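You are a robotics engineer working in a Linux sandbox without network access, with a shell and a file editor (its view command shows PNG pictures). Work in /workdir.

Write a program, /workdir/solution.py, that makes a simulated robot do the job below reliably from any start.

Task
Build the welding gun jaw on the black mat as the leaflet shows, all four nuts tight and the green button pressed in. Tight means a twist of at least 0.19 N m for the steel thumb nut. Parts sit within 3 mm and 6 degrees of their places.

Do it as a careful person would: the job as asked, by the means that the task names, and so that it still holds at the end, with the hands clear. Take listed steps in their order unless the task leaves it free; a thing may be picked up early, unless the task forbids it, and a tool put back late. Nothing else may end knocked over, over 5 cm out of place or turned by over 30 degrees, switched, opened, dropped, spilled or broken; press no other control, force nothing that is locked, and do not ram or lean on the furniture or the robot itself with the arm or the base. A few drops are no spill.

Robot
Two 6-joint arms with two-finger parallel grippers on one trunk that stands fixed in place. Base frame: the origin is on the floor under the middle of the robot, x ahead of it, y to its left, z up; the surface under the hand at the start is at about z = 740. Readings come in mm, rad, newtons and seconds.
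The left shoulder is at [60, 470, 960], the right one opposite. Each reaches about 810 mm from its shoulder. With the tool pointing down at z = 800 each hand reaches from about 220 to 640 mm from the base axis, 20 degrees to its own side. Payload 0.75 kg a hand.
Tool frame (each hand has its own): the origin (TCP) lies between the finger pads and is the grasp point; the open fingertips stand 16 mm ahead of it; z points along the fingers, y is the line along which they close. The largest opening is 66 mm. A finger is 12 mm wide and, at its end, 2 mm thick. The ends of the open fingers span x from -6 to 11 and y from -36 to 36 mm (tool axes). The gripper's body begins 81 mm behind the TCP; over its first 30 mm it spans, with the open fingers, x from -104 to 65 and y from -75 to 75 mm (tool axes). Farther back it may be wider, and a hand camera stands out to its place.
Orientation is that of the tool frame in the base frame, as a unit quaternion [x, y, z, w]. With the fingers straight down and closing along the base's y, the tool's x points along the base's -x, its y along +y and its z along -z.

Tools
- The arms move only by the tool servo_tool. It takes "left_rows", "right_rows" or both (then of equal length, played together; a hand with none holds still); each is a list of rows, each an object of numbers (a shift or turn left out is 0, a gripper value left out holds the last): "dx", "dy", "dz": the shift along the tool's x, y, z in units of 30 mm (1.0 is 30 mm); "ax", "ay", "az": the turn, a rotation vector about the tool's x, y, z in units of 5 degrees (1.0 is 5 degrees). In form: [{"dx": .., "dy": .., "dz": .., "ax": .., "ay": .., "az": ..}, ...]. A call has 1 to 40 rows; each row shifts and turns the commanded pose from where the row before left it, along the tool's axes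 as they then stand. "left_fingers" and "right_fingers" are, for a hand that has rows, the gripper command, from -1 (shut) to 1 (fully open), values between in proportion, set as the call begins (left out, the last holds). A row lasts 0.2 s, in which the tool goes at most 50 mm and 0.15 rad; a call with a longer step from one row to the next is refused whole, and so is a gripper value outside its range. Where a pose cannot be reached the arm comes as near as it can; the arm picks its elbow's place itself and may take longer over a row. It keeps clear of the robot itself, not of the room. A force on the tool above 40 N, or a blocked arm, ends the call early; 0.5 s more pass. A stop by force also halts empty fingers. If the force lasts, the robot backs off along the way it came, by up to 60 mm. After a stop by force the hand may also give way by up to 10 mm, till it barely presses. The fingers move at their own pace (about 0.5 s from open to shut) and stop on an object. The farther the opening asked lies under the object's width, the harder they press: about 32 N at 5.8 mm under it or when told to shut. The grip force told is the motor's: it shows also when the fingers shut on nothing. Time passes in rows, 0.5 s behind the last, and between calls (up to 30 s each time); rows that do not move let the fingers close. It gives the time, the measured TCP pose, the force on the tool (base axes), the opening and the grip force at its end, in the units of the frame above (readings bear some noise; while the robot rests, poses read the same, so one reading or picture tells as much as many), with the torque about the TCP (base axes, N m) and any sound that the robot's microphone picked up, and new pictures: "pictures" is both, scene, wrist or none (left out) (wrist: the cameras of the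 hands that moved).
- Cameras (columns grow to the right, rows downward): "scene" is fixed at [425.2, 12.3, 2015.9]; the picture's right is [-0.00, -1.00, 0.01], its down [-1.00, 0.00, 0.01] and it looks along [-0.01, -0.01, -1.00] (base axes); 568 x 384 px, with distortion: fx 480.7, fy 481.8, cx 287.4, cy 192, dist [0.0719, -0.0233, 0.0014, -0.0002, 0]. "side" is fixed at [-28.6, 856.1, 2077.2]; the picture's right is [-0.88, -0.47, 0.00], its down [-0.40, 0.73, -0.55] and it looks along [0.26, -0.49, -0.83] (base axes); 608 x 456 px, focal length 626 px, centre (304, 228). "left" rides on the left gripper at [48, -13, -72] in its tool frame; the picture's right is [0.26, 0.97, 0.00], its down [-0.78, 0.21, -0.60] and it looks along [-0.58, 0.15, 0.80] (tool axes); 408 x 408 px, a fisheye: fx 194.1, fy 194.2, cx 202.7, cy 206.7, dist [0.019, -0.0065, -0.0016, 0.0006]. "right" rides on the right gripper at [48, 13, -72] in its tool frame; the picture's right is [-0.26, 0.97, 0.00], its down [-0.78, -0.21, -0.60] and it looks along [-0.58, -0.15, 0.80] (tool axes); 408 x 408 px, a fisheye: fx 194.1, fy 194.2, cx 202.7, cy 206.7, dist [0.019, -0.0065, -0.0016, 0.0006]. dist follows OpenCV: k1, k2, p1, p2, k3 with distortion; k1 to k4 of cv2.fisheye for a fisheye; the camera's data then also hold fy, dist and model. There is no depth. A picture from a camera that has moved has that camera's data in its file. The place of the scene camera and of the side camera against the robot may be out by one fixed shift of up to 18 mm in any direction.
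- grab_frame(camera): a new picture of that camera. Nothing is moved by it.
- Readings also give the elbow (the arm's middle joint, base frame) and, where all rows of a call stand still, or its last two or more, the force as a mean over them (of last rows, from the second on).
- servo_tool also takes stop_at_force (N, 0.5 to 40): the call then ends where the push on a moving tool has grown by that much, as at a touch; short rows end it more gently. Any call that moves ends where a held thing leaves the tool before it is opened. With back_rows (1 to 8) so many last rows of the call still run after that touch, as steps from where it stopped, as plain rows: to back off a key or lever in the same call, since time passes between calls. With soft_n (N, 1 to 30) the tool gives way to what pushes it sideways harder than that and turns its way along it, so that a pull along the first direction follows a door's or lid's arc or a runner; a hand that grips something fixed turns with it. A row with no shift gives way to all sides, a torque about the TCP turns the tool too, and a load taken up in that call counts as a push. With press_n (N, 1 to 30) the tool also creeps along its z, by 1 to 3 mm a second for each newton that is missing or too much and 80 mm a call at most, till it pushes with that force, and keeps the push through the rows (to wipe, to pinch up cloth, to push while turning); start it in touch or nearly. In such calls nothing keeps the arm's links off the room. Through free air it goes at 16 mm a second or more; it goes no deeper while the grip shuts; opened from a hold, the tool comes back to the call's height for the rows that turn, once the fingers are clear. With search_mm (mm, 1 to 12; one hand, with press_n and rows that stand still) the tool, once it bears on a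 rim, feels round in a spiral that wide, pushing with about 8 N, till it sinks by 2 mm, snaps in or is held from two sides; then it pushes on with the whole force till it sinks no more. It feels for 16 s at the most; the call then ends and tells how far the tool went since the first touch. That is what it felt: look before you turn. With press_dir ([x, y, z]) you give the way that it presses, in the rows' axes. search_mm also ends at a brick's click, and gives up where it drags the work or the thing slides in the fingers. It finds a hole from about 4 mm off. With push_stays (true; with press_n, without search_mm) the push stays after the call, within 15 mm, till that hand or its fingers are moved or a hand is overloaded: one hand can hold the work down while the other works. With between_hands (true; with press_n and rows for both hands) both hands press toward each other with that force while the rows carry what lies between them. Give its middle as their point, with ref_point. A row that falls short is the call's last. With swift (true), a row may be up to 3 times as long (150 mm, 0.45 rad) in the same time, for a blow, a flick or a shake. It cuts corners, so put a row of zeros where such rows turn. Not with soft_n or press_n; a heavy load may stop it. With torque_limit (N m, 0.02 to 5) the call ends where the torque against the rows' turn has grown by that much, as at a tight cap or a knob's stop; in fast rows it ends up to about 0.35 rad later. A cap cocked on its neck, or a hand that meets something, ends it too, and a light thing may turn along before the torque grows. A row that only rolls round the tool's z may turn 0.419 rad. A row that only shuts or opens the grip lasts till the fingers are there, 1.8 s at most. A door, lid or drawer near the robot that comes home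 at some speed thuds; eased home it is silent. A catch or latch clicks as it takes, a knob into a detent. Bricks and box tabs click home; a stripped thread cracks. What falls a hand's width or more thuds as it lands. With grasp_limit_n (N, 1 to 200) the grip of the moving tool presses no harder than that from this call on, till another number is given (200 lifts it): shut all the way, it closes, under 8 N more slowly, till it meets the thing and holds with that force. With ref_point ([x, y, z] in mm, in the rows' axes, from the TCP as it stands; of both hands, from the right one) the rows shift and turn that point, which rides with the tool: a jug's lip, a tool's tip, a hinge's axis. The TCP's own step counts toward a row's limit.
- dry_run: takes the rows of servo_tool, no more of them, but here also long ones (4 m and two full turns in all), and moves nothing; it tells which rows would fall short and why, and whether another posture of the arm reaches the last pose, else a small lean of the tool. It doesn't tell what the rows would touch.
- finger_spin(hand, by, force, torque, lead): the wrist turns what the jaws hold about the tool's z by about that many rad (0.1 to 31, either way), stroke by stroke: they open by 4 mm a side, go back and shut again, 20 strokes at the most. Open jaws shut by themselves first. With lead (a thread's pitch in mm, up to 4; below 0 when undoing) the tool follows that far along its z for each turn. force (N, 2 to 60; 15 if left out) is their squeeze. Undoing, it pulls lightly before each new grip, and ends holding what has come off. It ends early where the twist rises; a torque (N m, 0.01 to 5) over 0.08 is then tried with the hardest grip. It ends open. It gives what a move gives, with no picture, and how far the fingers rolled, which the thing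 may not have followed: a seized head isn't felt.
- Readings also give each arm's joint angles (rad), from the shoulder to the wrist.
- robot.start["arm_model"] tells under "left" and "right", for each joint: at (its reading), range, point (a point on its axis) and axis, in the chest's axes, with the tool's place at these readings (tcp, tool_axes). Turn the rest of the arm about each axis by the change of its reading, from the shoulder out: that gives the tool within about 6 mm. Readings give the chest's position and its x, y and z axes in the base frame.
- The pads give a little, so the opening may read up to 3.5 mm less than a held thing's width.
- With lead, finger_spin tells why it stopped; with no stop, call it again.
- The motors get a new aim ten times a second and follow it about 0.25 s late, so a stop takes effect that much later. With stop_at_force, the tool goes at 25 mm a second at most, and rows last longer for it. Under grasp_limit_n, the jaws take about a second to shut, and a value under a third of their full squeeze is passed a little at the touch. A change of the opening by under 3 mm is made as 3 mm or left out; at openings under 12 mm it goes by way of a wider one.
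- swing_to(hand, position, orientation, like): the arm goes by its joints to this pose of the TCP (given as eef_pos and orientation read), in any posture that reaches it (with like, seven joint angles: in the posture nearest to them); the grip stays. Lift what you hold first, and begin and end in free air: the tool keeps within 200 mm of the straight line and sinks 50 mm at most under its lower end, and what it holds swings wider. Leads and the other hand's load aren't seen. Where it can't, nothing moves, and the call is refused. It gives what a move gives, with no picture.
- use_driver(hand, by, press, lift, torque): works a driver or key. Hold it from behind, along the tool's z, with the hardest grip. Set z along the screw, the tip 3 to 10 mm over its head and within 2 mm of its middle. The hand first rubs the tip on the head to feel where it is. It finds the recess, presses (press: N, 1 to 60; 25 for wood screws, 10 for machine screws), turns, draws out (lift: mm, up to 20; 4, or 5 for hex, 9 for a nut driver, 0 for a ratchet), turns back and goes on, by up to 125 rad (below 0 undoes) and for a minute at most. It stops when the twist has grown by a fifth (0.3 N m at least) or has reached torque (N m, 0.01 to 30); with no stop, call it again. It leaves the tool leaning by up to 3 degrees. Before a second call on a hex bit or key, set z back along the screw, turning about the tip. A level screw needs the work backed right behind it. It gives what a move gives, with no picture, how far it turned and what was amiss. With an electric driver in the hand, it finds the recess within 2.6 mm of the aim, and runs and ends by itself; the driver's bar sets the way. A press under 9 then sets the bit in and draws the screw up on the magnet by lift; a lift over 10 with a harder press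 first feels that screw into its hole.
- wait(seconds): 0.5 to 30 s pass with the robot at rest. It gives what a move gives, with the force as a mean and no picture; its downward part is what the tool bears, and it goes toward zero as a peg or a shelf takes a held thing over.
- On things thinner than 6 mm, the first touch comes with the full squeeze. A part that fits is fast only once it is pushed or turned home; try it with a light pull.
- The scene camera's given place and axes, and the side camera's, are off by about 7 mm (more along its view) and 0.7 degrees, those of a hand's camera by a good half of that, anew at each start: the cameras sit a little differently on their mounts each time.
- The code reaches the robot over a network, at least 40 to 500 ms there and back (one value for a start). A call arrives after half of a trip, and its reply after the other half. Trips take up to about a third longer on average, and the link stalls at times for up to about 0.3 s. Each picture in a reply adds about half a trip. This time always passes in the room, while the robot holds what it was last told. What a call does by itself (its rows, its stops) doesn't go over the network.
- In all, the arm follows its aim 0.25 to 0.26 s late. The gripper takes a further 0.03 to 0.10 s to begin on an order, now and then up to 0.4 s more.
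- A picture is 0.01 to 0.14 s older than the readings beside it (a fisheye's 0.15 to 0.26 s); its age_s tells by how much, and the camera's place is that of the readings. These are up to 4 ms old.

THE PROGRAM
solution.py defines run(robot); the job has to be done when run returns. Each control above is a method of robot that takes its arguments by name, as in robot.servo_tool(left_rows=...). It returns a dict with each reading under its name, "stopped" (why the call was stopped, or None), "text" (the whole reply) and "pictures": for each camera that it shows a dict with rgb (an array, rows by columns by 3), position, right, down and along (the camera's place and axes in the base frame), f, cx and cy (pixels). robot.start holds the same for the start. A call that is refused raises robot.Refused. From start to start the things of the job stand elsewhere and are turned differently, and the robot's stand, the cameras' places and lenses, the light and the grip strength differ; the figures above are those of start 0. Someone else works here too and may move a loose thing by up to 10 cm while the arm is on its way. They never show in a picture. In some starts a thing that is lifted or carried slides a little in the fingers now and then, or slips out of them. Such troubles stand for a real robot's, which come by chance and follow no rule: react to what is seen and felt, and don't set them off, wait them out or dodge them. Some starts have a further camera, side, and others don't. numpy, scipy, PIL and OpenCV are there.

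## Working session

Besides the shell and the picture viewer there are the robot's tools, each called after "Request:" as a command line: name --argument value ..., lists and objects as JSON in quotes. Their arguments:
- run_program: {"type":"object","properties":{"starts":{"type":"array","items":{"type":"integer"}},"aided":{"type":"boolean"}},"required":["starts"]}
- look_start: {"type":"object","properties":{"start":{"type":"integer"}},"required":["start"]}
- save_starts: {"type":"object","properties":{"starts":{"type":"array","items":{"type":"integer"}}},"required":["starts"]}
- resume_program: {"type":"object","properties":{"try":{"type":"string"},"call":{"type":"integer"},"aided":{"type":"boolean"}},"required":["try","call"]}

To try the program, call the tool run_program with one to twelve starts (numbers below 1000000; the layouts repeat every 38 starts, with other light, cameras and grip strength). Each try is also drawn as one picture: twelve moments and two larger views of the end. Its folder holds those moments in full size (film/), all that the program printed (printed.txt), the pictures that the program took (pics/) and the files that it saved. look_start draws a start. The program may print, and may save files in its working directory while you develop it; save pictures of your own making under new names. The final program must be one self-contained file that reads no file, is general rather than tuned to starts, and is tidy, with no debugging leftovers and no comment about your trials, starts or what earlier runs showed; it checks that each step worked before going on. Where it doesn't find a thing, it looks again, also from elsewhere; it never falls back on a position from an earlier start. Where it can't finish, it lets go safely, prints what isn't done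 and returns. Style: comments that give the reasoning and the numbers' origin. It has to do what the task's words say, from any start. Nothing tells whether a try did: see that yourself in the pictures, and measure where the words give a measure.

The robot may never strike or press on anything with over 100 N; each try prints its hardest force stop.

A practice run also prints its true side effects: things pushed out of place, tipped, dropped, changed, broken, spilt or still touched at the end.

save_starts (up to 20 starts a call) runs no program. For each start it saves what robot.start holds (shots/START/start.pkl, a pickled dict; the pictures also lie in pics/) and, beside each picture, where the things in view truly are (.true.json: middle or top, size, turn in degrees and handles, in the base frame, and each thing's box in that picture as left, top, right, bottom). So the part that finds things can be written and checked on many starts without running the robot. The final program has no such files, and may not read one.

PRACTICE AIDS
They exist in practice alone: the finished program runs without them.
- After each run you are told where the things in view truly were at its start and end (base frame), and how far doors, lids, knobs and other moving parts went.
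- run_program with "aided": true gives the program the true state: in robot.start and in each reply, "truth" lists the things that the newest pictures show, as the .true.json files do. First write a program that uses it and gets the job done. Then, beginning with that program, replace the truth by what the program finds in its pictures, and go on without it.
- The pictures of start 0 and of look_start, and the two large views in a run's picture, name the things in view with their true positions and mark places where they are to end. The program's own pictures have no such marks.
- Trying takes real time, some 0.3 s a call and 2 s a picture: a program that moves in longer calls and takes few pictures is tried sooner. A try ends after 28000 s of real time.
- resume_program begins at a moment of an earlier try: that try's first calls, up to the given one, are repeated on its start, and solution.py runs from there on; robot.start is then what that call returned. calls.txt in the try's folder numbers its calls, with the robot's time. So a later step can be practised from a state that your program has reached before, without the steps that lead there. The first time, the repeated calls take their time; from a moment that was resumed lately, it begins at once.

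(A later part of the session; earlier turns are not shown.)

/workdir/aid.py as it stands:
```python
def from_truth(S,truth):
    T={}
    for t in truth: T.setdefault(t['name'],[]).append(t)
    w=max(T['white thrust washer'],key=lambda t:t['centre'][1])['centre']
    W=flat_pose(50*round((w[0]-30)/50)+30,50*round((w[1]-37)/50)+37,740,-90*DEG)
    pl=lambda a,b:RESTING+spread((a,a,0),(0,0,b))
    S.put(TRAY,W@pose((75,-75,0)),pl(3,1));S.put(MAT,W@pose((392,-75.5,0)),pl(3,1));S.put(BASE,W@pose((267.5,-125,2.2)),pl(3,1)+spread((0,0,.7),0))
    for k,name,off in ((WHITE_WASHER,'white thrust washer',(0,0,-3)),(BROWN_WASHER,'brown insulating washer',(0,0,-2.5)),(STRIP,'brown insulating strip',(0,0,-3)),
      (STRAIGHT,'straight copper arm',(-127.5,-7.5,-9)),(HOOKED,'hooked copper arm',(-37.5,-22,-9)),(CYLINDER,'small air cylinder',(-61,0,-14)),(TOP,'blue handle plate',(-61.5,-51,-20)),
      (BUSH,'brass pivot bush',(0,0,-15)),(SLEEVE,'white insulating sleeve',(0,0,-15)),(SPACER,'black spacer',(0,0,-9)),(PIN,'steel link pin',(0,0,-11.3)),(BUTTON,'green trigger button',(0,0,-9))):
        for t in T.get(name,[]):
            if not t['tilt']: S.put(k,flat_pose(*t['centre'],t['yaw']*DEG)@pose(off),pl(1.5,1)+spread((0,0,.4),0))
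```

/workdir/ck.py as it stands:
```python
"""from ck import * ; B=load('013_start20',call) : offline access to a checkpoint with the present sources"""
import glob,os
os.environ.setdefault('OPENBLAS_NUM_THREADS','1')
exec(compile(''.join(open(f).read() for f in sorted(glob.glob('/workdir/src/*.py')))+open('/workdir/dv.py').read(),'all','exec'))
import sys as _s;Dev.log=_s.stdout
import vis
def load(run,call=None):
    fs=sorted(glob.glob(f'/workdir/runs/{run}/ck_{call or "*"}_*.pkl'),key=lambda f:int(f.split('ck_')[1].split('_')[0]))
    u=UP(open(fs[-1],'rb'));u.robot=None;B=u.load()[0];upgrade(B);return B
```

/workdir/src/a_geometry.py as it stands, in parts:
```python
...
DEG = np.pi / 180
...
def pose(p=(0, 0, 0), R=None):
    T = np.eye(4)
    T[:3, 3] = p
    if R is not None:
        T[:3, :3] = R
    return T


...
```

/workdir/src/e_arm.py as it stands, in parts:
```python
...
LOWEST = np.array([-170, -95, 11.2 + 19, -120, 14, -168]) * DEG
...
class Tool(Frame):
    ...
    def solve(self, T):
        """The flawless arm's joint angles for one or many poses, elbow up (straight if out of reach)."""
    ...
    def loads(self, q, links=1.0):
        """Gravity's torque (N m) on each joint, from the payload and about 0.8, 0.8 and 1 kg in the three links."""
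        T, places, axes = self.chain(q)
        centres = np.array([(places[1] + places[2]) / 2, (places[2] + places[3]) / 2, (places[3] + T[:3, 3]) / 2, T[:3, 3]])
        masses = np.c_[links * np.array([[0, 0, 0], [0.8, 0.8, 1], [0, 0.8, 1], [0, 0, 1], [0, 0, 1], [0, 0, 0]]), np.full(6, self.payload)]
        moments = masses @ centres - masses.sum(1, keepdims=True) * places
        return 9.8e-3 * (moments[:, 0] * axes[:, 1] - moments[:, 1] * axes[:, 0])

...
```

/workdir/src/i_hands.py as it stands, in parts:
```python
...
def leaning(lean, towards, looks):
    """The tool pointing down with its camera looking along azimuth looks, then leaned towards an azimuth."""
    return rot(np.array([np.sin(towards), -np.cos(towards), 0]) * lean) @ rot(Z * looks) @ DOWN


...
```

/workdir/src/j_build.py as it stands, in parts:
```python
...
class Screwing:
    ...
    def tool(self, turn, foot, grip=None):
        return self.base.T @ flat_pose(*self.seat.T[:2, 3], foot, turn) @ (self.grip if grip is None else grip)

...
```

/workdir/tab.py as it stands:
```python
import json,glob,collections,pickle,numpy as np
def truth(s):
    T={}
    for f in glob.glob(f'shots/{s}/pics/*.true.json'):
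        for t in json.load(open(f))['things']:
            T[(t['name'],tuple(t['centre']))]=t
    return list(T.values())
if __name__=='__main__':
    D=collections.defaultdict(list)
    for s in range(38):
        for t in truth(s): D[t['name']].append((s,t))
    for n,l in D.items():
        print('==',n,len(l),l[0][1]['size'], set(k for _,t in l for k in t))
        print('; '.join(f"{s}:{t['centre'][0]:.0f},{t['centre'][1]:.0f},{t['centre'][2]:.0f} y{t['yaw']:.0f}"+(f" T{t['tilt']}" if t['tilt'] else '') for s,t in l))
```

View /workdir/v/a.png

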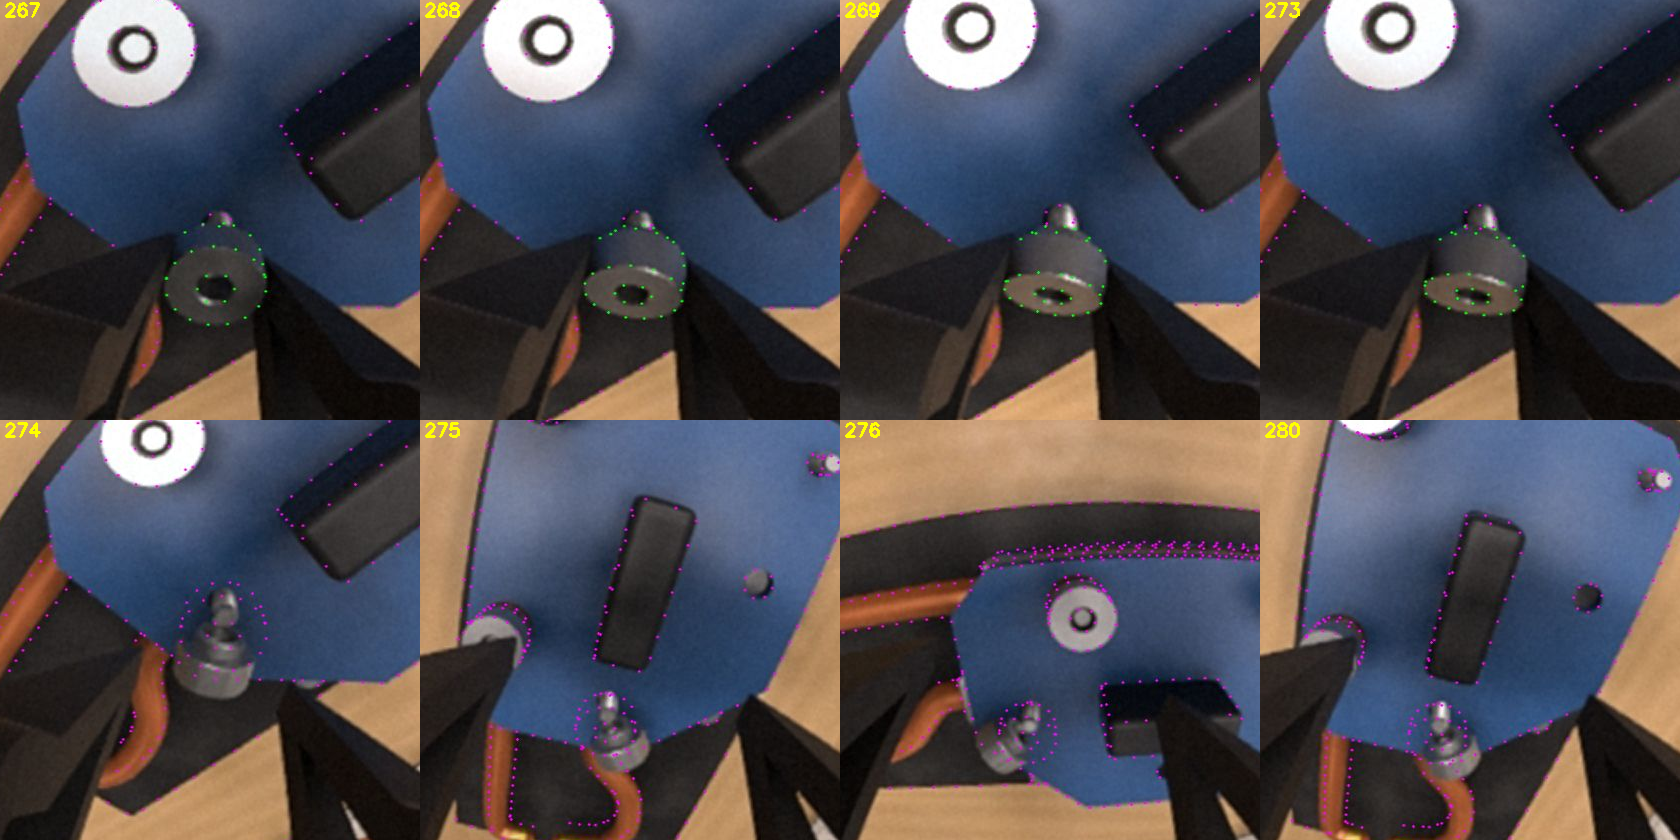

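```bash
cd /workdir; grep -n 'LACK\|spacer' runs/042_start29/log.txt | cut -c1-260 | head -24; sed -n '/SEAT 6/,$p' runs/042_start29/log.txt | head -24 | cut -c1-170
```

```text
1:[28 90s] [('plate', [561, -40, 774]), ('mat', [560, -104, 741]), ('tray', [559, 214, 753]), ('arm', [413, -147, 749]), ('arm', [358, 292, 749]), ('plate', [680, -474, 759]), ('strip', [454, -442, 755]), ('strip', [398, -426, 755]), ('cylinder', [523, -436, 7
332:[270 895s]   confirm black spacer True [332. 325. 749.] [('spacer', 24, 0.7, 2), ('nut', 18, 0.58, 178), ('nut', 14, 0.27, 140), ('pin', 10, 0.54, 33), ('nut', 9, 0.32, 117)] cpu1.4
338:[271 928s]    track black spacer 0.70
340:[274 932s]   TROUBLE the fingers shut to 0 mm on the black spacer
350:[288 982s]   confirm black spacer True [332. 325. 749.] [('spacer', 28, 0.7, 2), ('nut', 18, 0.6, 178), ('nut', 14, 0.28, 138), ('nut', 9, 0.28, 29), ('pin', 3, 0.54, 35)] cpu1.3
356:[289 1016s]    track black spacer 0.70
358:[292 1020s]   TROUBLE the fingers shut to 0 mm on the black spacer
368:[306 1067s]   confirm black spacer True [334. 319. 749.] [('spacer', 29, 0.7, 2), ('nut', 19, 0.59, 178), ('nut', 11, 0.57, 175), ('nut', 10, 0.3, 27), ('pin', 4, 0.57, 36)] cpu1.4
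376:[310 1104s]   TROUBLE the fingers shut to 13 mm on the black spacer
400:[324 1150s]   confirm black spacer True [335. 319. 749.] [('spacer', 29, 0.7, 2), ('nut', 22, 0.58, 178), ('nut', 20, 0.32, 137), ('nut', 16, 0.29, 28), ('pin', 5, 0.56, 35)] cpu1.4
410:[327 1188s]   TROUBLE the fingers shut to 0 mm on the black spacer
434:[341 1239s]   confirm black spacer False [337. 319. 751.] [('nut', 22, 0.57, 178), ('nut', 18, 0.3, 136), ('nut', 12, 0.23, 56), ('nut', 11, 0.26, 31), ('pin', 5, 0.56, 35)] cpu1.4
445:[345 1280s]   TROUBLE the fingers shut to 32 mm on the black spacer
469:[359 1331s]   confirm black spacer True [337. 317. 750.] [('spacer', 28, 0.71, 2), ('nut', 20, 0.65, 178), ('nut', 9, 0.28, 33), ('nut', 7, 0.37, 114), ('pin', 4, 0.56, 34)] cpu1.3
476:[360 1368s]    track black spacer 0.70
481:[363 1373s]   TROUBLE the fingers shut to 0 mm on the black spacer
505:[377 1423s]   confirm black spacer True [338. 314. 749.] [('spacer', 29, 0.7, 2), ('nut', 20, 0.61, 178), ('nut', 15, 0.3, 26), ('nut', 14, 0.3, 138), ('pin', 4, 0.56, 35)] cpu1.4
514:[380 1459s]   TROUBLE the fingers shut to 0 mm on the black spacer
538:[394 1507s]   confirm black spacer True [339. 318. 749.] [('spacer', 30, 0.69, 2), ('nut', 21, 0.59, 176), ('spacer', 12, 0.59, 35), ('pin', 4, 0.56, 34)] cpu1.5
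548:[397 1546s]   TROUBLE the fingers shut to 0 mm on the black spacer
549:[397 1546s]   TROUBLE the fingers shut to 0 mm on the black spacer; the fingers shut to 13 mm on the black spacer; the fingers shut to 32 mm on the black spacer
550:[397 1546s] GAVE UP the fingers shut to 0 mm on the black spacer; the fingers shut to 13 mm on the black spacer; the fingers shut to 32 mm on the black spacer
566:[407 1574s] DONE ['hooked arm (step 7)', 'white washer (step 8)', 'brown strip (step 9)', 'air cylinder (step 10)', 'black spacer (step 11)', 'link pin (step 12)', 'handle plate (step 13)', 'brown washer (step 14)', 'brown washer (step 15)', 'thumb nut (st
[264 865s] SEAT 6 hooked arm wall 1578 cpu 124
[267 876s]    o156 l 0.86 s0.6 n3 F[1.21 0.02 2.01] w63.7 z852 cpu0.0
[268 881s]    o157 l 0.79 s1.3 n2 F[ 0.58 -0.04  1.92] w63.7 z848 cpu0.0
[268 881s]   plan left g3 cost 2.25 tilt 2 q6 -0 open 34 rise 2.9  -> GOAL [332. 326. 741.] tilt 2 q6 -0 open 34 rise 2.9  cpu8.3
[269 891s]    o158 l 0.81 s1.3 n3 F[ 0.83 -0.94  1.91] w63.7 z811 cpu0.0
[270 895s]    o159 l 0.77 s1.3 n2 F[-1.05 -0.07  0.65] w63.7 z809 cpu0.1
[270 895s]   confirm black spacer True [332. 325. 749.] [('spacer', 24, 0.7, 2), ('nut', 18, 0.58, 178), ('nut', 14, 0.27, 140), ('pin', 10, 0.54, 33), ('nut', 9, 0.32, 1
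[270 895s]   plan NONE cpu10.4
[270 895s]   plan NONE cpu11.1
[270 895s]   plan NONE cpu12.0
[270 895s]   plan left g5 cost 1.88 tilt 5 q6 1 open 34 rise 4.9  -> GOAL [410. 420. 740.] tilt 8 q6 6 open 34 rise 0.0  cpu8.6
[271 928s]    o160 l 0.79 s1.2 n3 F[-3.51  2.05  0.84] w33.7 z793 cpu0.0
[271 928s]    track black spacer 0.70
[272 930s]    o161 l 0.80 s1.5 n4 F[ 1.7  -0.51  1.94] w33.7 z776 cpu0.1
[274 932s]   TROUBLE the fingers shut to 0 mm on the black spacer
[278 938s]    o162 l 0.76 s1.5 n3 F[-0.65  0.4  -3.14] w8.0 z816 cpu0.0
[281 948s]    o163 r 0.92 s0.4 n3 F[-6.42 -3.39 -0.26] w65.7 z871 cpu0.0
[282 952s]    o164 r 0.90 s1.1 n4 F[ 6.46  4.47 -0.61] w65.7 z874 cpu0.0
[282 952s]   WORK at [495.6 -86.4] -89.9 cpu0.4
[285 964s]    o165 l 0.83 s2.0 n4 F[ 0.96 -0.21  2.33] w66.0 z849 cpu0.0
[286 968s]    o166 l 0.83 s2.6 n3 F[ 2.43 -1.23 -0.72] w66.0 z849 cpu0.0
[286 968s]   plan left g3 cost 2.35 tilt 5 q6 -32 open 34 rise 2.7  -> GOAL [333. 325. 742.] tilt 5 q6 -32 open 34 rise 2.7  cpu7.6
[287 978s]    o167 l 0.82 s0.7 n3 F[ 0.66 -0.73  1.92] w66.0 z813 cpu0.0
[288 982s]    o168 l 0.80 s0.8 n2 F[-0.49 -0.19  1.26] w66.0 z810 cpu0.0
```

```bash
cd /workdir; sed -n '/SEAT 19/,$p' runs/042_start31/log.txt | sed -n '/SLIDE/,$p' | cut -c1-190 | head -50; grep -n 'workplace\|slide\|SLIDE' runs/042_start*/log.txt | cut -c1-140
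```

```text
[1070 3343s] SLIDE [19.37 95.84 -0.03 -0.16 -0.01 11.8 ]
[1070 3343s]   plan right g0 cost 1.54 tilt 30 q6 106 open 35 rise 0.0  -> GOAL [507.  21. 781.] tilt 30 q6 115 open 35 rise 0.0  cpu0.0
[1071 3351s]    o534 r 0.91 s1.7 n9 F[1.12 0.58 1.72] w34.3 z854 cpu0.0
[1072 3354s]    o535 r 0.88 s1.1 n7 F[-1.36 -1.09  1.47] w34.3 z812 cpu0.0
[1075 3360s]    o536 r 0.86 s2.0 n8 F[-11.82 -18.34   7.06] w19.9 z811 cpu0.1
[1076 3362s]    o537 r 0.86 s3.0 n8 F[11.43 -9.24  1.35] w19.9 z810 cpu0.1
[1077 3364s]    o538 r 0.86 s2.7 n8 F[12.1  -9.5  -0.06] w19.9 z811 cpu0.1
[1078 3366s]    o539 r 0.84 s1.6 n8 F[  8.93 -11.09  -1.85] w19.9 z810 cpu0.1
[1079 3368s]    o540 r 0.86 s1.3 n8 F[ 10.12 -10.08  -2.01] w20.3 z811 cpu0.1
[1080 3370s]    o541 r 0.86 s1.4 n8 F[  7.15 -14.18  11.51] w20.3 z810 cpu0.1
[1081 3372s]    o542 r 0.85 s1.0 n8 F[ -2.91 -18.61   7.09] w20.3 z810 cpu0.1
[1082 3374s]    o543 r 0.85 s0.7 n8 F[  4.71 -14.75  12.11] w20.3 z811 cpu0.1
[1083 3376s]    o544 r 0.86 s1.2 n8 F[ -6.01 -20.74   5.51] w20.3 z811 cpu0.1
[1084 3378s]    o545 r 0.86 s0.6 n8 F[  5.73 -13.29   7.17] w20.3 z811 cpu0.1
[1085 3380s]    o546 r 0.87 s0.7 n8 F[ -4.29 -19.46   4.47] w20.3 z811 cpu0.1
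[1086 3382s]    o547 r 0.87 s0.8 n8 F[  0.99 -15.86   5.54] w20.3 z811 cpu0.1
[1089 3386s]    o548 r 0.87 s1.4 n10 F[-0.26 -0.23 -3.02] w35.1 z831 cpu0.1
[1089 3386s]   slide False [-14.12  16.38  -0.21  -0.2   -0.05   0.63]
[1089 3386s] SLIDE [-14.12  16.38  -0.21  -0.2   -0.05   0.63]
[1089 3386s]   plan right g0 cost 1.74 tilt 37 q6 104 open 35 rise 0.0  -> GOAL [507.  21. 781.] tilt 37 q6 105 open 35 rise 0.0  cpu0.0
[1090 3389s]    o549 r 0.86 s2.3 n9 F[10.46  6.32 -1.44] w35.1 z853 cpu0.1
[1091 3392s]    o550 r 0.87 s2.2 n8 F[-2.38 -1.33  1.2 ] w35.1 z808 cpu0.1
[1094 3396s]    o551 r 0.87 s1.2 n8 F[-10.03 -17.34   7.22] w19.9 z808 cpu0.1
[1095 3398s]    o552 r 0.88 s1.9 n8 F[  3.67 -14.15   1.21] w19.9 z809 cpu0.1
[1096 3400s]    o553 r 0.87 s1.1 n8 F[  7.3  -11.07  -2.46] w19.9 z809 cpu0.1
[1097 3403s]    o554 r 0.86 s1.8 n8 F[  3.36 -15.08   9.07] w19.9 z808 cpu0.1
[1098 3405s]    o555 r 0.88 s1.5 n8 F[  6.43 -13.37  12.38] w19.9 z808 cpu0.1
[1099 3407s]    o556 r 0.87 s0.8 n8 F[  4.73 -15.54  12.72] w19.9 z809 cpu0.1
[1100 3409s]    o557 r 0.88 s1.9 n8 F[ -4.44 -19.48   8.99] w19.9 z809 cpu0.1
[1101 3411s]    o558 r 0.87 s2.0 n8 F[15.65 -5.1  -1.04] w19.9 z808 cpu0.1
[1102 3414s]    o559 r 0.89 s2.1 n8 F[ -3.83 -19.13   5.82] w19.9 z809 cpu0.1
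[1103 3416s]    o560 r 0.88 s1.8 n8 F[  1.96 -14.85   7.25] w19.9 z809 cpu0.1
[1104 3418s]    o561 r 0.87 s1.8 n8 F[  0.99 -15.08   6.54] w19.9 z809 cpu0.1
[1105 3420s]    o562 r 0.89 s1.1 n8 F[  7.4  -12.62   8.55] w19.9 z808 cpu0.1
[1108 3424s]    o563 r 0.86 s1.7 n9 F[ 7.21  3.79 -2.26] w34.7 z835 cpu0.1
[1108 3424s]   slide False [-13.21  13.83  -0.24  -0.2   -0.07   0.72]
[1108 3424s] SLIDE [-13.21  13.83  -0.24  -0.2   -0.07   0.72]
[1108 3424s]   plan right g0 cost 1.74 tilt 37 q6 -74 open 35 rise 0.0  -> GOAL [507.  21. 781.] tilt 37 q6 -73 open 35 rise 0.0  cpu0.0
[1109 3431s]    o564 r 0.83 s1.3 n9 F[-3.59 -1.85  0.67] w34.7 z850 cpu0.1
[1110 3433s]    o565 r 0.76 s1.1 n7 F[1.51 0.91 1.7 ] w34.7 z812 cpu0.1
[1113 3438s]    o566 r 0.77 s1.3 n6 F[ -3.71 -11.88   6.21] w19.9 z813 cpu0.1
[1114 3440s]    o567 r 0.78 s1.7 n5 F[ 9.87 -8.63 -1.5 ] w19.9 z814 cpu0.1
[1115 3442s]    o568 r 0.76 s0.8 n6 F[15.16 -4.76 -1.36] w19.9 z814 cpu0.0
[1116 3444s]    o569 r 0.75 s0.8 n6 F[12.27 -4.96 -6.01] w19.9 z814 cpu0.1
[1117 3446s]    o570 r 0.76 s0.7 n6 F[ -3.53 -17.72   6.97] w19.9 z812 cpu0.1
[1118 3449s]    o571 r 0.77 s0.4 n6 F[16.3  -3.33 -1.77] w19.9 z814 cpu0.0
[1119 3451s]    o572 r 0.76 s0.5 n6 F[ -1.58 -14.69   4.9 ] w19.9 z813 cpu0.0
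[1120 3453s]    o573 r 0.77 s0.3 n6 F[  1.51 -12.04   5.  ] w19.9 z813 cpu0.1
[1121 3455s]    o574 r 0.74 s0.8 n6 F[ -5.85 -18.56   5.68] w19.9 z813 cpu0.1
[1122 3457s]    o575 r 0.76 s0.7 n6 F[  1.27 -14.24  10.53] w19.9 z813 cpu0.1
runs/042_start0/log.txt:232:[197 794s]   workplace [-16.52 -65.89   0.11   0.01  -0.02 -12.  ] cpu6.8
runs/042_start0/log.txt:257:[210 849s] SLIDE [-16.26 -65.59   0.13   0.01  -0.03 -11.96]
runs/042_start0/log.txt:266:[222 882s]   slide True [-0.38 -0.9   0.04 -0.09 -0.11  0.16]
runs/042_start0/log.txt:1276:[959 3373s] SLIDE [ 0.07 63.02  0.31 -0.01  0.12 17.98]
runs/042_start0/log.txt:1293:[978 3423s]   slide False [-11.42  10.65   0.04  -0.03   0.03   0.7 ]
runs/042_start0/log.txt:1294:[978 3423s] SLIDE [-11.42  10.65   0.04  -0.03   0.03   0.7 ]
runs/042_start0/log.txt:1311:[996 3465s]   slide False [15.45  4.   -0.01 -0.04  0.07 -6.22]
runs/042_start0/log.txt:1312:[996 3465s] SLIDE [15.45  4.   -0.01 -0.04  0.07 -6.22]
runs/042_start0/log.txt:1329:[1016 3515s]   slide False [ 4.45  0.85 -0.   -0.11  0.03 -1.63]
runs/042_start0/log.txt:1330:[1016 3515s] SLIDE [ 4.45  0.85 -0.   -0.11  0.03 -1.63]
runs/042_start0/log.txt:1346:[1033 3555s]   slide True [-0.95 -1.19 -0.17  0.05  0.04  0.44]
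runs/042_start12/log.txt:171:[141 479s]   workplace [-29.57  30.43  -0.     0.     0.     0.  ] cpu3.8
runs/042_start12/log.txt:178:[141 479s] SLIDE [-29.57  30.43  -0.    -0.     0.    -0.  ]
runs/042_start12/log.txt:185:[149 499s]   slide True [-0.19  1.75 -0.   -0.04  0.14 -0.35]
runs/042_start12/log.txt:955:[843 2588s] SLIDE [ 32.01 -31.12   1.35  -0.06   0.24   5.4 ]
runs/042_start12/log.txt:972:[861 2625s]   slide False [-1.5  -2.07  0.12 -0.28  0.19  0.41]
runs/042_start12/log.txt:973:[861 2625s] SLIDE [-1.5  -2.07  0.12 -0.28  0.19  0.41]
runs/042_start12/log.txt:983:[872 2646s]   slide True [-0.67 -1.54  0.06 -0.23  0.19  0.11]
runs/042_start14/log.txt:175:[142 467s]   workplace [0. 0. 0. 0. 0. 0.] cpu1.5
runs/042_start14/log.txt:182:[142 467s] SLIDE [-0. -0.  0.  0.  0. -0.]
runs/042_start14/log.txt:183:[142 467s]   slide True [-0. -0.  0.  0.  0. -0.]
runs/042_start16/log.txt:175:[146 523s]   workplace [0. 0. 0. 0. 0. 0.] cpu1.4
runs/042_start16/log.txt:180:[146 523s] SLIDE [-0.  0.  0. -0. -0.  0.]
runs/042_start16/log.txt:181:[146 523s]   slide True [-0.  0.  0. -0. -0.  0.]
runs/042_start20/log.txt:132:[106 390s]   workplace [0. 0. 0. 0. 0. 0.] cpu1.6
runs/042_start20/log.txt:138:[106 390s] SLIDE [ 0. -0.  0.  0. -0. -0.]
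runs/042_start20/log.txt:139:[106 390s]   slide True [ 0. -0.  0.  0. -0. -0.]
runs/042_start23/log.txt:141:[110 346s]   workplace [-41.31 -11.96   0.01   0.    -0.    12.  ] cpu3.7
runs/042_start23/log.txt:148:[110 346s] SLIDE [-41.31 -11.96   0.01   0.    -0.    12.  ]
runs/042_start23/log.txt:156:[121 379s]   slide True [-2.32  0.8  -0.04 -0.04 -0.08 -0.15]
runs/042_start23/log.txt:840:[669 2119s] SLIDE [26.08 14.05  0.23  0.19 -0.11 -8.56]
runs/042_start23/log.txt:857:[687 2150s]   slide False [ 1.44  1.55 -0.04  0.15  0.02  1.31]
runs/042_start23/log.txt:858:[687 2150s] SLIDE [ 1.44  1.55 -0.04  0.15  0.02  1.31]
runs/042_start23/log.txt:875:[705 2183s]   slide False [ 1.37  1.88 -0.13  0.25  0.08  0.73]
runs/042_start23/log.txt:876:[705 2183s] SLIDE [ 1.37  1.88 -0.13  0.25  0.08  0.73]
runs/042_start23/log.txt:884:[716 2208s]   slide True [ 0.34  0.15  0.03  0.13  0.1  -0.3 ]
runs/042_start29/log.txt:248:[223 743s]   workplace [ -15.28 -104.96    0.22    0.      0.      0.  ] cpu5.7
runs/042_start29/log.txt:274:[234 782s] SLIDE [ -15.47 -104.94    0.22   -0.     -0.      0.08]
runs/042_start29/log.txt:282:[242 804s]   slide True [ 1.48 -0.54  0.33 -0.08  0.03 -0.29]
runs/042_start30/log.txt:201:[180 639s]   workplace [0. 0. 0. 0. 0. 0.] cpu1.5
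runs/042_start30/log.txt:208:[180 639s] SLIDE [-0.  0.  0. -0.  0. -0.]
runs/042_start30/log.txt:209:[180 639s]   slide True [-0.  0.  0. -0.  0. -0.]
runs/042_start30/log.txt:949:[776 2527s] SLIDE [-11.14   0.7    0.29  -0.09  -0.12   2.24]
runs/042_start30/log.txt:966:[795 2562s]   slide False [ 0.25 -1.43  0.14 -0.12 -0.07 -0.55]
runs/042_start30/log.txt:967:[795 2562s] SLIDE [ 0.25 -1.43  0.14 -0.12 -0.07 -0.55]
runs/042_start30/log.txt:975:[804 2583s]   slide True [ 0.11 -0.32 -0.1  -0.06 -0.04 -0.09]
runs/042_start31/log.txt:397:[377 1277s]   workplace [-18.21 -95.59   0.12   0.03  -0.02 -12.  ] cpu6.6
runs/042_start31/log.txt:406:[377 1277s] SLIDE [-18.21 -95.59   0.12   0.03  -0.02 -12.  ]
runs/042_start31/log.txt:413:[386 1314s]   slide True [ 3.04  0.27  0.36 -0.12 -0.16 -0.9 ]
runs/042_start31/log.txt:1217:[1070 3343s] SLIDE [19.37 95.84 -0.03 -0.16 -0.01 11.8 ]
runs/042_start31/log.txt:1234:[1089 3386s]   slide False [-14.12  16.38  -0.21  -0.2   -0.05   0.63]
runs/042_start31/log.txt:1235:[1089 3386s] SLIDE [-14.12  16.38  -0.21  -0.2   -0.05   0.63]
runs/042_start31/log.txt:1252:[1108 3424s]   slide False [-13.21  13.83  -0.24  -0.2   -0.07   0.72]
runs/042_start31/log.txt:1253:[1108 3424s] SLIDE [-13.21  13.83  -0.24  -0.2   -0.07   0.72]
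runs/042_start31/log.txt:1270:[1127 3465s]   slide False [-12.11  12.68  -0.05  -0.16  -0.06   0.64]
runs/042_start31/log.txt:1271:[1127 3465s] SLIDE [-12.11  12.68  -0.05  -0.16  -0.06   0.64]
runs/042_start31/log.txt:1288:[1146 3507s]   slide False [-3.39  4.04 -0.08 -0.15 -0.09  0.2 ]
runs/042_start31/log.txt:1289:[1146 3507s] SLIDE [-3.39  4.04 -0.08 -0.15 -0.09  0.2 ]
runs/042_start31/log.txt:1306:[1165 3543s]   slide False [-3.22  2.51 -0.17 -0.2  -0.11  0.47]
runs/042_start31/log.txt:1307:[1165 3543s] SLIDE [-3.22  2.51 -0.17 -0.2  -0.11  0.47]
runs/042_start7/log.txt:201:[172 508s]   workplace [-56.35   3.8   -0.03  -0.01  -0.    12.  ] cpu5.2
runs/042_start7/log.txt:209:[172 508s] SLIDE [-56.35   3.8   -0.03  -0.01  -0.    12.  ]
runs/042_start7/log.txt:218:[183 534s]   slide True [-0.52  2.27 -0.17  0.   -0.06  0.4 ]
```

```bash
cd /workdir; ls runs/042_start31 | grep -v 'pkl\|^o[0-9]'; ls runs | tail -30 | tr '\n' ' '
```

```text
calls.txt
film
film.png
log.txt
pics
printed.txt
solution.py
039_start17 039_start18 039_start19 039_start20 039_start21 039_start22 039_start23 039_start24 039_start5 040_start14 040_start2 040_start20 040_start22 040_start30 040_start8 041_start20 041_start22 041_start8 042_start0 042_start12 042_start14 042_start16 042_start2 042_start20 042_start23 042_start29 042_start30 042_start31 042_start5 042_start7 
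```

View /workdir/runs/042_start7/film.png

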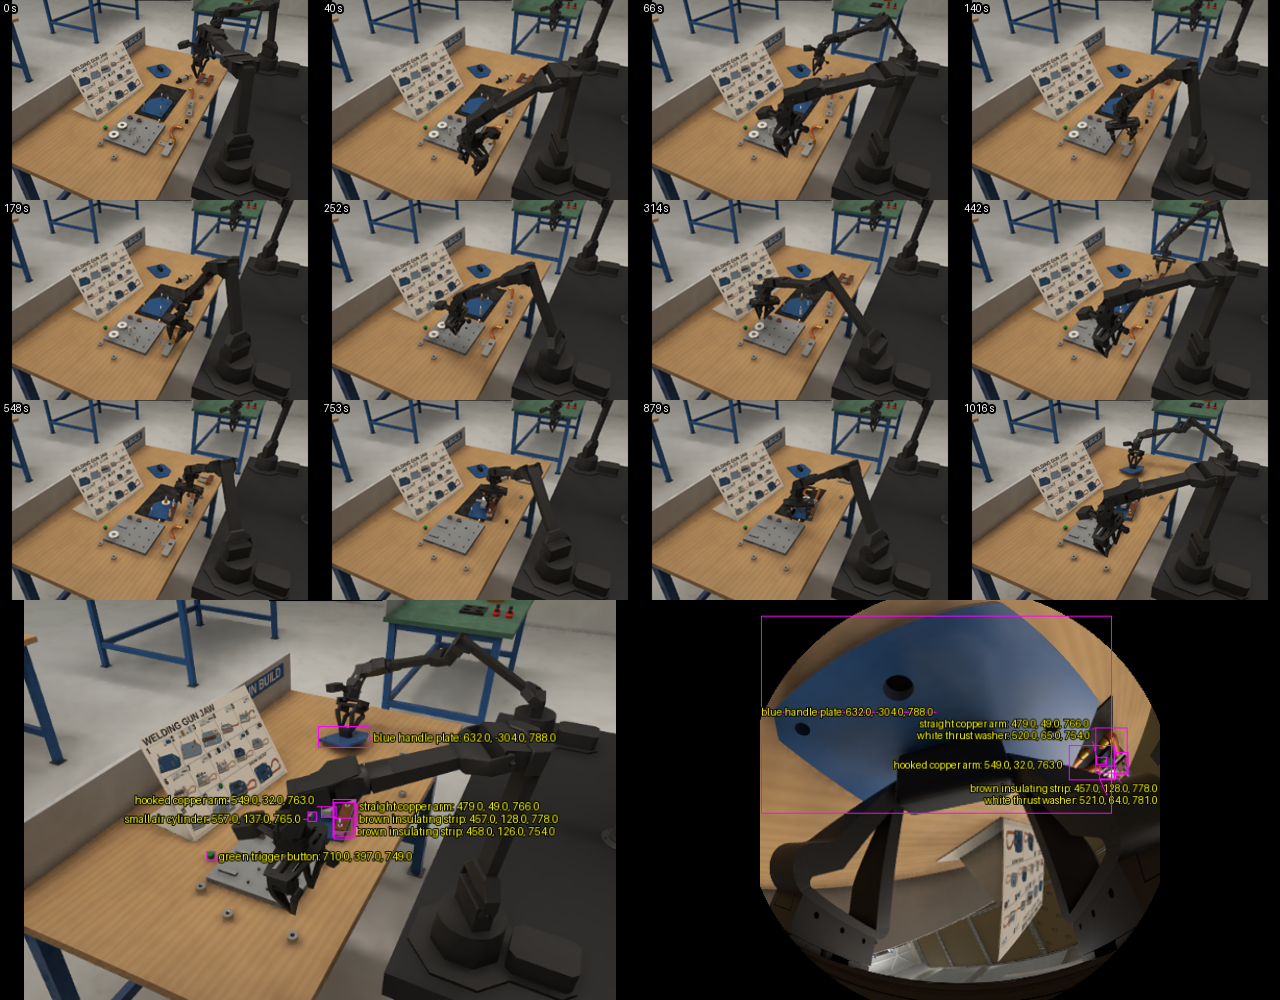

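```bash
cd /workdir; cat > t60.py <<'E'
from ck import *
B=load('042_start14',271);arm=B.arms[1];tool=arm.tool
tool.payload=0.4
for r in (520,560,600,640,680):
    out=[]
    for lean in (0,15,30,45,55):
        for z in (775,850):
            T=pose(tool.shoulder*(1,1,0)+(r,0,z),leaning(lean*DEG,0,0))
            q=tool.solve(T); out.append(f'{tool.loads(q)[1]:.1f}' if q[2]>LOWEST[2] else ' -- ')
    print(r,' '.join(out))
E
python3 t60.py; sed -n 1,40p sim.py; cat t33.py | head -30
```

```text
520 11.2 11.0 10.6 10.3 10.0 9.7 9.7 9.3 9.5 9.1
560 12.1 12.0 11.4 11.2 10.9 10.6 10.5 10.2 10.3 10.0
600  --   --  12.3 12.2 11.7 11.5 11.3 11.1 11.1 10.9
640  --   --  13.2 13.1 12.6 12.4 12.1 11.9 12.0 11.7
680  --   --   --   --  13.4 13.3 13.0 12.8 12.8 12.6
"""offline planning test on the true layouts: python3 sim.py seed layouts.."""
from ck import *
import tab
class Fake:
    def __init__(s,n): s.start=pickle.load(open(f'/workdir/shots/{n}/start.pkl','rb'))
import io;Dev.log=io.StringIO()
exec(open('aid.py').read())
F=Fake(0)
NAME={BUSH:'brass pivot bush',SLEEVE:'white insulating sleeve',SPACER:'black spacer',PIN:'steel link pin',BUTTON:'green trigger button'}
def real(s):
    fs=sorted(glob.glob(f'/workdir/runs/03[89]_start{s}/ck_*'))[-1:] or sorted(glob.glob(f'/workdir/runs/04[0-9]_start{s}/ck_*'),key=lambda f:int(f.split('ck_')[1].split('_')[0]))[:1]
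    if not fs: return None
    u=UP(open(fs[0],'rb'));u.robot=None;B=u.load()[0];upgrade(B);B.seats=leaflet_steps();return B
def make(s,seed):
    rng=np.random.default_rng(seed*100+s);B=real(s) if seed%2==0 else None
    if B:
        if s==31: c=B.scene.one(CYLINDER);c.local=CYLINDER.resting(rot(Z*heading(c.T)),*c.middle[:2],740)
        S=B.scene;x0=B.base.T[0,3]-205;y0=B.base.T[1,3];return fill(B,S,rng,x0,y0)
    B=Builder(F);S=B.scene;T=tab.truth(s);from_truth(S,T)
    base=B.base.T;x0=base[0,3]-205;y0=base[1,3]
    S.bench=np.array([(max(x0,165),y0-700,740),(x0+640,y0-700,740),(x0+640,y0+560,740),(max(x0,165),y0+560,740)],float)
    S.put(LEAFLET,shifted(base@flat_pose(105,240,0),-2.2*Z),RESTING)
    st=S.all(STRIP)
    if len(st)==2: S.put(RACK,flat_pose(*(st[0].middle+st[1].middle)[:2]/2,740,heading(st[0].T)),RESTING)
    for t in T:
        if t['tilt']:
            k={v:k for k,v in NAME.items()}.get(t['name']) or {'small air cylinder':CYLINDER,'brown insulating strip':STRIP}[t['name']]
            R=rot(Z*(rng.uniform(0,6.3) if k.profile else t['yaw']*DEG))@(rot(Y*t['tilt']*DEG) if k.profile else np.eye(3))
            S.put(k,k.resting(R,*t['centre'][:2],max(t['foot_top_z'][0],740)),RESTING)
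    return fill(B,S,rng,x0,y0)
def fill(B,S,rng,x0,y0):
    for k in S.lacking(MOVABLE):
        while 1:
            p=np.array([rng.uniform(x0+20,x0+430),rng.uniform(y0-130,y0+400),740]);G=Ground(S.things)
            pts=p+np.vstack([[0,0,0],13*circle(Z,8)]);h=G.under(pts,0)
            if h.max()-h.min()<1 and h.max()<760 and abs(h.max()-742)>1 and abs(h.max()-750)>1.5 and norm(p[:2]-(60,470))<760: break
        R=k.rests[rng.choice(len(k.rests),p=[.6,.1,.2,.1])] if k is NUT else np.eye(3)
        S.put(k,k.resting(rot(Z*rng.uniform(0,6.3))@R,*p[:2],h.max()),RESTING)
    for t in S.all(*MOVABLE): t.local=shifted(t.local,rng.normal(size=3)*(1,1,.5))
    return B,rng
from sim import *
def why(B,thing,seat):
    P=Planner(B.scene,B.arms,thing);G=P.grips(thing.kind)
    print('WHY',thing.kind.name,thing.middle.round(),'tilt',round(np.arccos(thing.T[2,2])/DEG),'yaw',round(heading(thing.T)/DEG),'base',B.base.T[:2,3].round())
    for name,st in (('start',Stop(thing.kind,thing.T)),)+((('goal',B.seat_stop(seat)),) if seat else ()):
        st.rate(B.arms,G,3)
        print(' ',name,'finite by arm',np.isfinite(st.best).sum(1),'of',len(G['T']))
        for a in range(2):
            rows=[]
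            for g,k in np.random.default_rng(0).permutation(np.argwhere(np.isfinite(st.costs[a])))[:600]:
                    pts,w=P.fixed.wants(B.arms[a],st.tools[g,k],(G['width'][g],G['width'][g]+7))
                    rows.append((round(float(w.max()),1),round(np.arccos(-st.tools[g,k,2,2])/DEG),pts[w.argmax()].round().astype(int).tolist()))
            if rows: print('    ',a,sorted(rows)[:3])
        if not np.isfinite(st.best).any():
            for a in B.arms:
                sl=a.tool.slack(st.tools)-9*(st.tools[...,2,2]>-np.cos(62*DEG));g,k=np.unravel_index(sl.argmax(),sl.shape);print('     best slack',round(sl.max()/DEG,1),(a.tool.solve(st.tools[g,k])/DEG).round())
if __name__=='__main__':
  for s in map(int,sys.argv[2:]):
    r=play(s,int(sys.argv[1]),True)
    if r: print(s,end=' ');why(*r)
```

```bash
cd /workdir; for s in 4 5 6 7 8 9 11 12; do echo "seat $s"; for d in runs/042_start*; do awk -v S=$s -v D=${d##*start} '/ SEAT /{s=$4} s==S&&/RESULT/{r=$0; sub(/.*RESULT /,"",r); sub(/ base.*/,"",r)} s==S&&/TRUE/&&r{t=$0; sub(/.*tilt/,"",t); o=o " |" t} END{if(r)print "  " D, r, o}' $d/log.txt | cut -c1-130; done; done
```

```text
seat 4
  0 [ 0.02  0.13 -0.16] z 7.8 tilt 0.1  | 0 foot/top [ 8.7 14.7]
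  12 [0.48 0.96 0.07] z 8.1 tilt 0.5  | 0 foot/top [ 8.7 14.7]
  14 [ 0.28  0.73 -0.27] z 7.7 tilt 0.5  | 0 foot/top [ 8.7 14.7]
  16 [-0.22 -0.3  -0.23] z 7.8 tilt 0.4  | 0 foot/top [ 8.7 14.7]
  20 [ 0.48 -0.81 -0.23] z 7.8 tilt 0.3  | 0 foot/top [ 8.7 14.7]
  23 [-0.58  0.12 -0.3 ] z 7.7 tilt 0.6  | 0 foot/top [ 8.7 14.7]
  29 [-0.26  1.01 -0.63] z 7.4 tilt 0.3  | 0 foot/top [ 8.7 14.7]
  30 [ 0.53 -0.75  0.15] z 8.1 tilt 0.4  | 0 foot/top [ 8.7 14.7]
  31 [ 0.12 -0.11  0.06] z 8.1 tilt 0.6  | 0 foot/top [ 8.7 14.7]
  7 [0.54 0.92 0.24] z 8.2 tilt 0.3  | 0 foot/top [ 8.7 14.7]
seat 5
  0 [-0.09 -0.47  0.16] z 25.7 tilt 5.7  | 6 foot/top [-3.3 47.7]
  12 [-0.61 -0.22  0.23] z 26.0 tilt 5.8  | 6 foot/top [-3.3 47.7]
  14 [0.27 0.44 0.96] z 17.1 tilt 2.0  | 1 foot/top [10.7 35.7]
  16 [-0.23 -0.26  1.12] z 25.6 tilt 5.2  | 6 foot/top [-3.3 47.7]
  20 [-0.17 -0.13  1.41] z 18.9 tilt 2.1  | 2 foot/top [ 5.7 40.7]
  23 [0.05 0.25 0.29] z 25.9 tilt 5.7  | 6 foot/top [-3.3 47.7]
  29 [-0.29  0.47  0.77] z 28.8 tilt 6.8  | 7 foot/top [-7.3 50.7]
  30 [0.07 0.28 0.8 ] z 26.0 tilt 5.5  | 6 foot/top [-3.3 47.7]
  31 [-0.17  0.22  0.52] z 28.3 tilt 6.7  | 7 foot/top [-6.3 50.7]
  7 [0.11 0.14 0.65] z 17.7 tilt 2.3  | 1 foot/top [ 8.7 37.7]
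seat 6
  0 [-0.89 -0.49 -1.2 ] z 15.1 tilt 6.6  | 6 foot/top [-3.3 45.7]
  12 [-0.76 -0.66  0.42] z 15.9 tilt 4.9  | 5 foot/top [ 0.7 42.7]
  14 [-0.5  -0.02 -1.01] z 15.0 tilt 5.9  | 6 foot/top [-3.3 45.7]
  16 [-0.32 -0.4  -0.83] z 13.8 tilt 4.0  | 4 foot/top [ 1.7 42.7]
  20 [-0.72 -0.04 -0.58] z 16.5 tilt 7.0  | 6 foot/top [-3.3 45.7]
  23 [-0.73 -0.24 -0.05] z 16.4 tilt 6.3  | 6 foot/top [-2.3 45.7]
  30 [-0.89  0.15  0.34] z 15.4 tilt 4.6  | 4 foot/top [ 1.7 42.7]
  31 [-0.81 -0.15  0.04] z 15.8 tilt 5.2  | 5 foot/top [ 0.7 42.7]
  7 [-0.72 -0.3   0.38] z 16.2 tilt 5.4  | 5 foot/top [-0.3 43.7]
seat 7
  0 [-0.36  0.09  0.49] z 33.4 tilt 6.5  | 6 foot/top [32.7 43.7] | 0 foot/top [ 8.7 14.7]
  12 [ 0.4  -0.35 -0.9 ] z 32.9 tilt 5.5  | 5 foot/top [31.7 42.7] | 0 foot/top [ 8.7 14.7]
  14 [-0.49  0.2   0.08] z 33.0 tilt 5.6  | 6 foot/top [31.7 43.7] | 0 foot/top [ 8.7 14.7]
  16 [ 0.17 -0.02  1.3 ] z 33.1 tilt 4.1  | 4 foot/top [31.7 42.7] | 0 foot/top [ 8.7 14.7]
  20 [-0.51  0.37 -0.05] z 34.3 tilt 7.3  | 7 foot/top [31.7 43.7] | 0 foot/top [ 8.7 14.7]
  23 [-0.57 -0.13 -0.23] z 34.1 tilt 6.7  | 6 foot/top [31.7 44.7] | 0 foot/top [ 8.7 14.7]
  30 [-0.19 -0.33 -0.01] z 33.3 tilt 5.7  | 4 foot/top [31.7 42.7] | 0 foot/top [ 8.7 14.7]
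  31 [-0.63 -0.28  0.02] z 33.7 tilt 5.1  | 5 foot/top [31.7 42.7] | 0 foot/top [ 8.7 14.7]
  7 [-0.16  0.46 -0.41] z 33.8 tilt 7.0  | 6 foot/top [31.7 43.7] | 1 foot/top [ 8.7 15.7]
seat 8
  0 [-0.6   0.79 -4.58] z 34.3 tilt 4.2  | 0 foot/top [32.7 38.7] | 0 foot/top [ 8.7 14.7]
  12 [-0.68 -0.54 -5.71] z 33.4 tilt 3.7  | 0 foot/top [32.7 38.7] | 0 foot/top [ 8.7 14.7]
  14 [-0.04  0.03  0.56] z 34.6 tilt 3.0  | 3 foot/top [32.7 44.7] | 0 foot/top [ 8.7 14.7]
  16 [-0.02  1.31  0.02] z 39.3 tilt 2.3  | 2 foot/top [37.7 47.7] | 0 foot/top [ 8.7 14.7]
  20 [-0.17 -0.81 -3.33] z 32.0 tilt 0.3  | 0 foot/top [32.7 38.7] | 0 foot/top [ 8.7 14.7]
  23 [-0.84  0.22 -4.38] z 34.7 tilt 4.5  | 0 foot/top [32.7 38.7] | 0 foot/top [ 8.7 14.7]
  30 [-2.24 -0.24 -6.37] z 32.9 tilt 1.6  | 0 foot/top [32.7 38.7] | 0 foot/top [ 8.7 14.7]
  31 [-0.09  0.02 -4.54] z 36.1 tilt 3.7  | 0 foot/top [32.7 38.7] | 0 foot/top [ 8.7 14.7]
  7 [-0.23 -0.95 -3.7 ] z 30.4 tilt 1.1  | 0 foot/top [32.7 38.7] | 0 foot/top [ 8.7 14.7]
seat 9
  0 [-0.09  0.04  0.92] z 8.5 tilt 0.9  | 0 foot/top [ 8.7 36.7]
  12 [0.19 0.5  1.99] z 10.7 tilt 0.7  | 0 foot/top [ 8.7 36.7]
  14 [-0.03 -0.12  0.49] z 8.5 tilt 0.9  | 0 foot/top [ 8.7 36.7]
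  16 [-0.04  0.15  0.09] z 8.0 tilt 1.3  | 0 foot/top [ 8.7 36.7]
  20 [ 0.14 -0.03  0.9 ] z 8.8 tilt 0.4  | 0 foot/top [ 8.7 36.7]
  23 [0.43 0.7  0.15] z 8.0 tilt 0.7  | 0 foot/top [ 8.7 36.7]
  30 [-0.51  1.16  0.71] z 8.2 tilt 1.4  | 0 foot/top [ 8.7 36.7]
  31 [-0.37  0.2   1.22] z 9.7 tilt 0.4  | 0 foot/top [ 8.7 36.7]
  7 [ 0.04 -0.08  0.98] z 10.0 tilt 1.0  | 0 foot/top [ 8.7 36.7]
seat 11
  0 [-0.1   0.15  0.83] z 14.8 tilt 0.6  | 0 foot/top [14.7 37.7]
  12 [-0.01 -0.04  0.32] z 14.3 tilt 0.8  | 0 foot/top [14.7 37.7]
  14 [-0.12 -0.1  -0.17] z 13.8 tilt 0.4  | 0 foot/top [14.7 37.7]
  16 [ 0.05 -0.18 -0.11] z 13.9 tilt 0.8  | 0 foot/top [14.7 38.7]
  20 [ 0.08 -0.09  0.49] z 14.5 tilt 0.7  | 0 foot/top [14.7 37.7]
  23 [ 0.18 -0.18  0.44] z 14.4 tilt 0.8  | 0 foot/top [14.7 37.7]
  30 [0.23 0.34 1.41] z 15.4 tilt 0.5  | 0 foot/top [14.7 37.7]
  31 [-0.01  0.19  1.16] z 15.2 tilt 0.5  | 0 foot/top [14.7 37.7]
  7 [ 0.23 -0.13  0.8 ] z 14.8 tilt 0.7  | 0 foot/top [14.7 37.7]
seat 12
  0 [-0.42 -0.39  1.08] z 39.0 tilt 0.3  | 0 foot/top [38.7 78.7]
  12 [0.67 0.39 0.53] z 38.3 tilt 0.2  | 0 foot/top [38.7 78.7]
  16 [0.04 0.04 3.34] z 42.7 tilt 2.2  | 2 foot/top [38.7 84.7]
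  20 [-0.46  0.    0.98] z 38.9 tilt 0.3  | 0 foot/top [38.7 78.7]
  23 [-0.2   0.05  0.67] z 38.4 tilt 0.5  | 0 foot/top [38.7 78.7]
  30 [-0.66  0.11  0.55] z 38.6 tilt 0.0  | 0 foot/top [38.7 78.7]
  31 [-0.34  0.32  1.39] z 38.5 tilt 0.9  | 0 foot/top [38.7 78.7]
```

```bash
cd /workdir; sed -n '/SEAT 8/,/SEAT 9/p' runs/042_start16/log.txt | grep 'gate\|wobble\|plan\|RESULT\|hold' | cut -c1-150; grep -n 'confirm' runs/042_start5/log.txt | awk -F'[][]' '{split($4,a," "); if (a[1]+0<300 && a[2]+0>360 && a[2]+0<420) print}' | cut -c1-220; ls runs/042_start5/cf*
```

```text
[247 900s]   plan NONE cpu0.0
[247 900s]   plan right g0 cost 2.47 tilt 0 q6 -42 open 46 rise 0.0  -> spot [290. -10. 740.] tilt 0 q6 -4 open 46 rise 0.0  cpu2.8
[250 912s]   hold w28.9 mid [ 2.8  -0.01 15.15]
[251 914s]   plan right g4 cost 1.04  -> GOAL [290. -10. 740.] tilt 0 q6 -4 open 46 rise 0.0  cpu0.0
[257 934s]   plan left g0 cost 1.23 tilt 0 q6 48 open 46 rise 0.0  -> GOAL [406. 171. 783.] tilt 0 q6 49 open 46 rise 0.0  cpu0.1
[262 954s]   hold w28.9 mid [ 6.08  0.   15.64]
[263 957s]   plan left g4 cost 1.02  -> GOAL [406. 171. 783.] tilt 0 q6 49 open 46 rise 0.0  cpu0.0
[265 964s]      gate 38.0 h 72.0 miss [-0.08 -0.85  0.1  -0.04  0.1 ]
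[266 966s]      gate 38.0 h 66.3 miss [ 0.72 -0.26  0.07  0.26  0.16]
[267 968s]      gate 38.0 h 42.6 miss [ 0.25  1.33 -0.01 -4.65  0.3 ]
[268 973s]      gate 38.0 h 37.4 miss [ 1.71  2.56  0.68  0.03 -0.09]
[268 973s]      wobble
[269 978s]      gate 38.0 h 35.2 miss [ 1.17  1.46  0.53 -2.11  0.13]
[270 980s]      gate 38.0 h 35.0 miss [ 1.12  1.57  0.54 -2.63  0.03]
[270 980s]      wobble
[271 984s]      gate 38.0 h 35.0 miss [ 1.    1.75  0.69 -2.76  0.28]
[272 986s]      gate 38.0 h 35.2 miss [ 0.92  1.8   0.66 -2.83  0.33]
[272 986s]      wobble
[273 991s]      gate 38.0 h 34.8 miss [ 0.55  1.66  0.76 -2.92  0.02]
[275 995s]   RESULT [-0.02  1.31  0.02] z 39.3 tilt 2.3 base [406.49 217.76] -89.9
34:[56 246s]   confirm white sleeve False [264. 388. 763.] [('nut', 24, 0.56, 30), ('nut', 24, 0.55, 135), ('nut', 20, 0.57, 118), ('nut', 16, 0.64, 53), ('nut', 15, 0.54, 1)] cpu1.5
117:[134 553s]   confirm white sleeve False [271. 366. 777.] [('pin', 3, 0.36, 80), ('pin', 0, 0.34, 71)] cpu0.4
316:[315 1258s]   confirm white sleeve False [275. 387. 753.] [('nut', 26, 0.62, 58), ('nut', 26, 0.54, 113), ('nut', 25, 0.64, 65), ('nut', 23, 0.47, 49), ('nut', 21, 0.47, 138)] cpu1.3
358:[355 1430s]   confirm white sleeve False [271. 366. 777.] [('nut', 4, 0.33, 42), ('pin', 3, 0.35, 80)] cpu0.4
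runs/042_start5/cf_30.pkl
runs/042_start5/cf_32.pkl
runs/042_start5/cf_34.pkl
runs/042_start5/cf_36.pkl
runs/042_start5/cf_38.pkl
runs/042_start5/cf_42.pkl
runs/042_start5/cf_46.pkl
runs/042_start5/cf_50.pkl
runs/042_start5/cf_52.pkl
runs/042_start5/cf_56.pkl
runs/042_start5/cf_60.pkl
```

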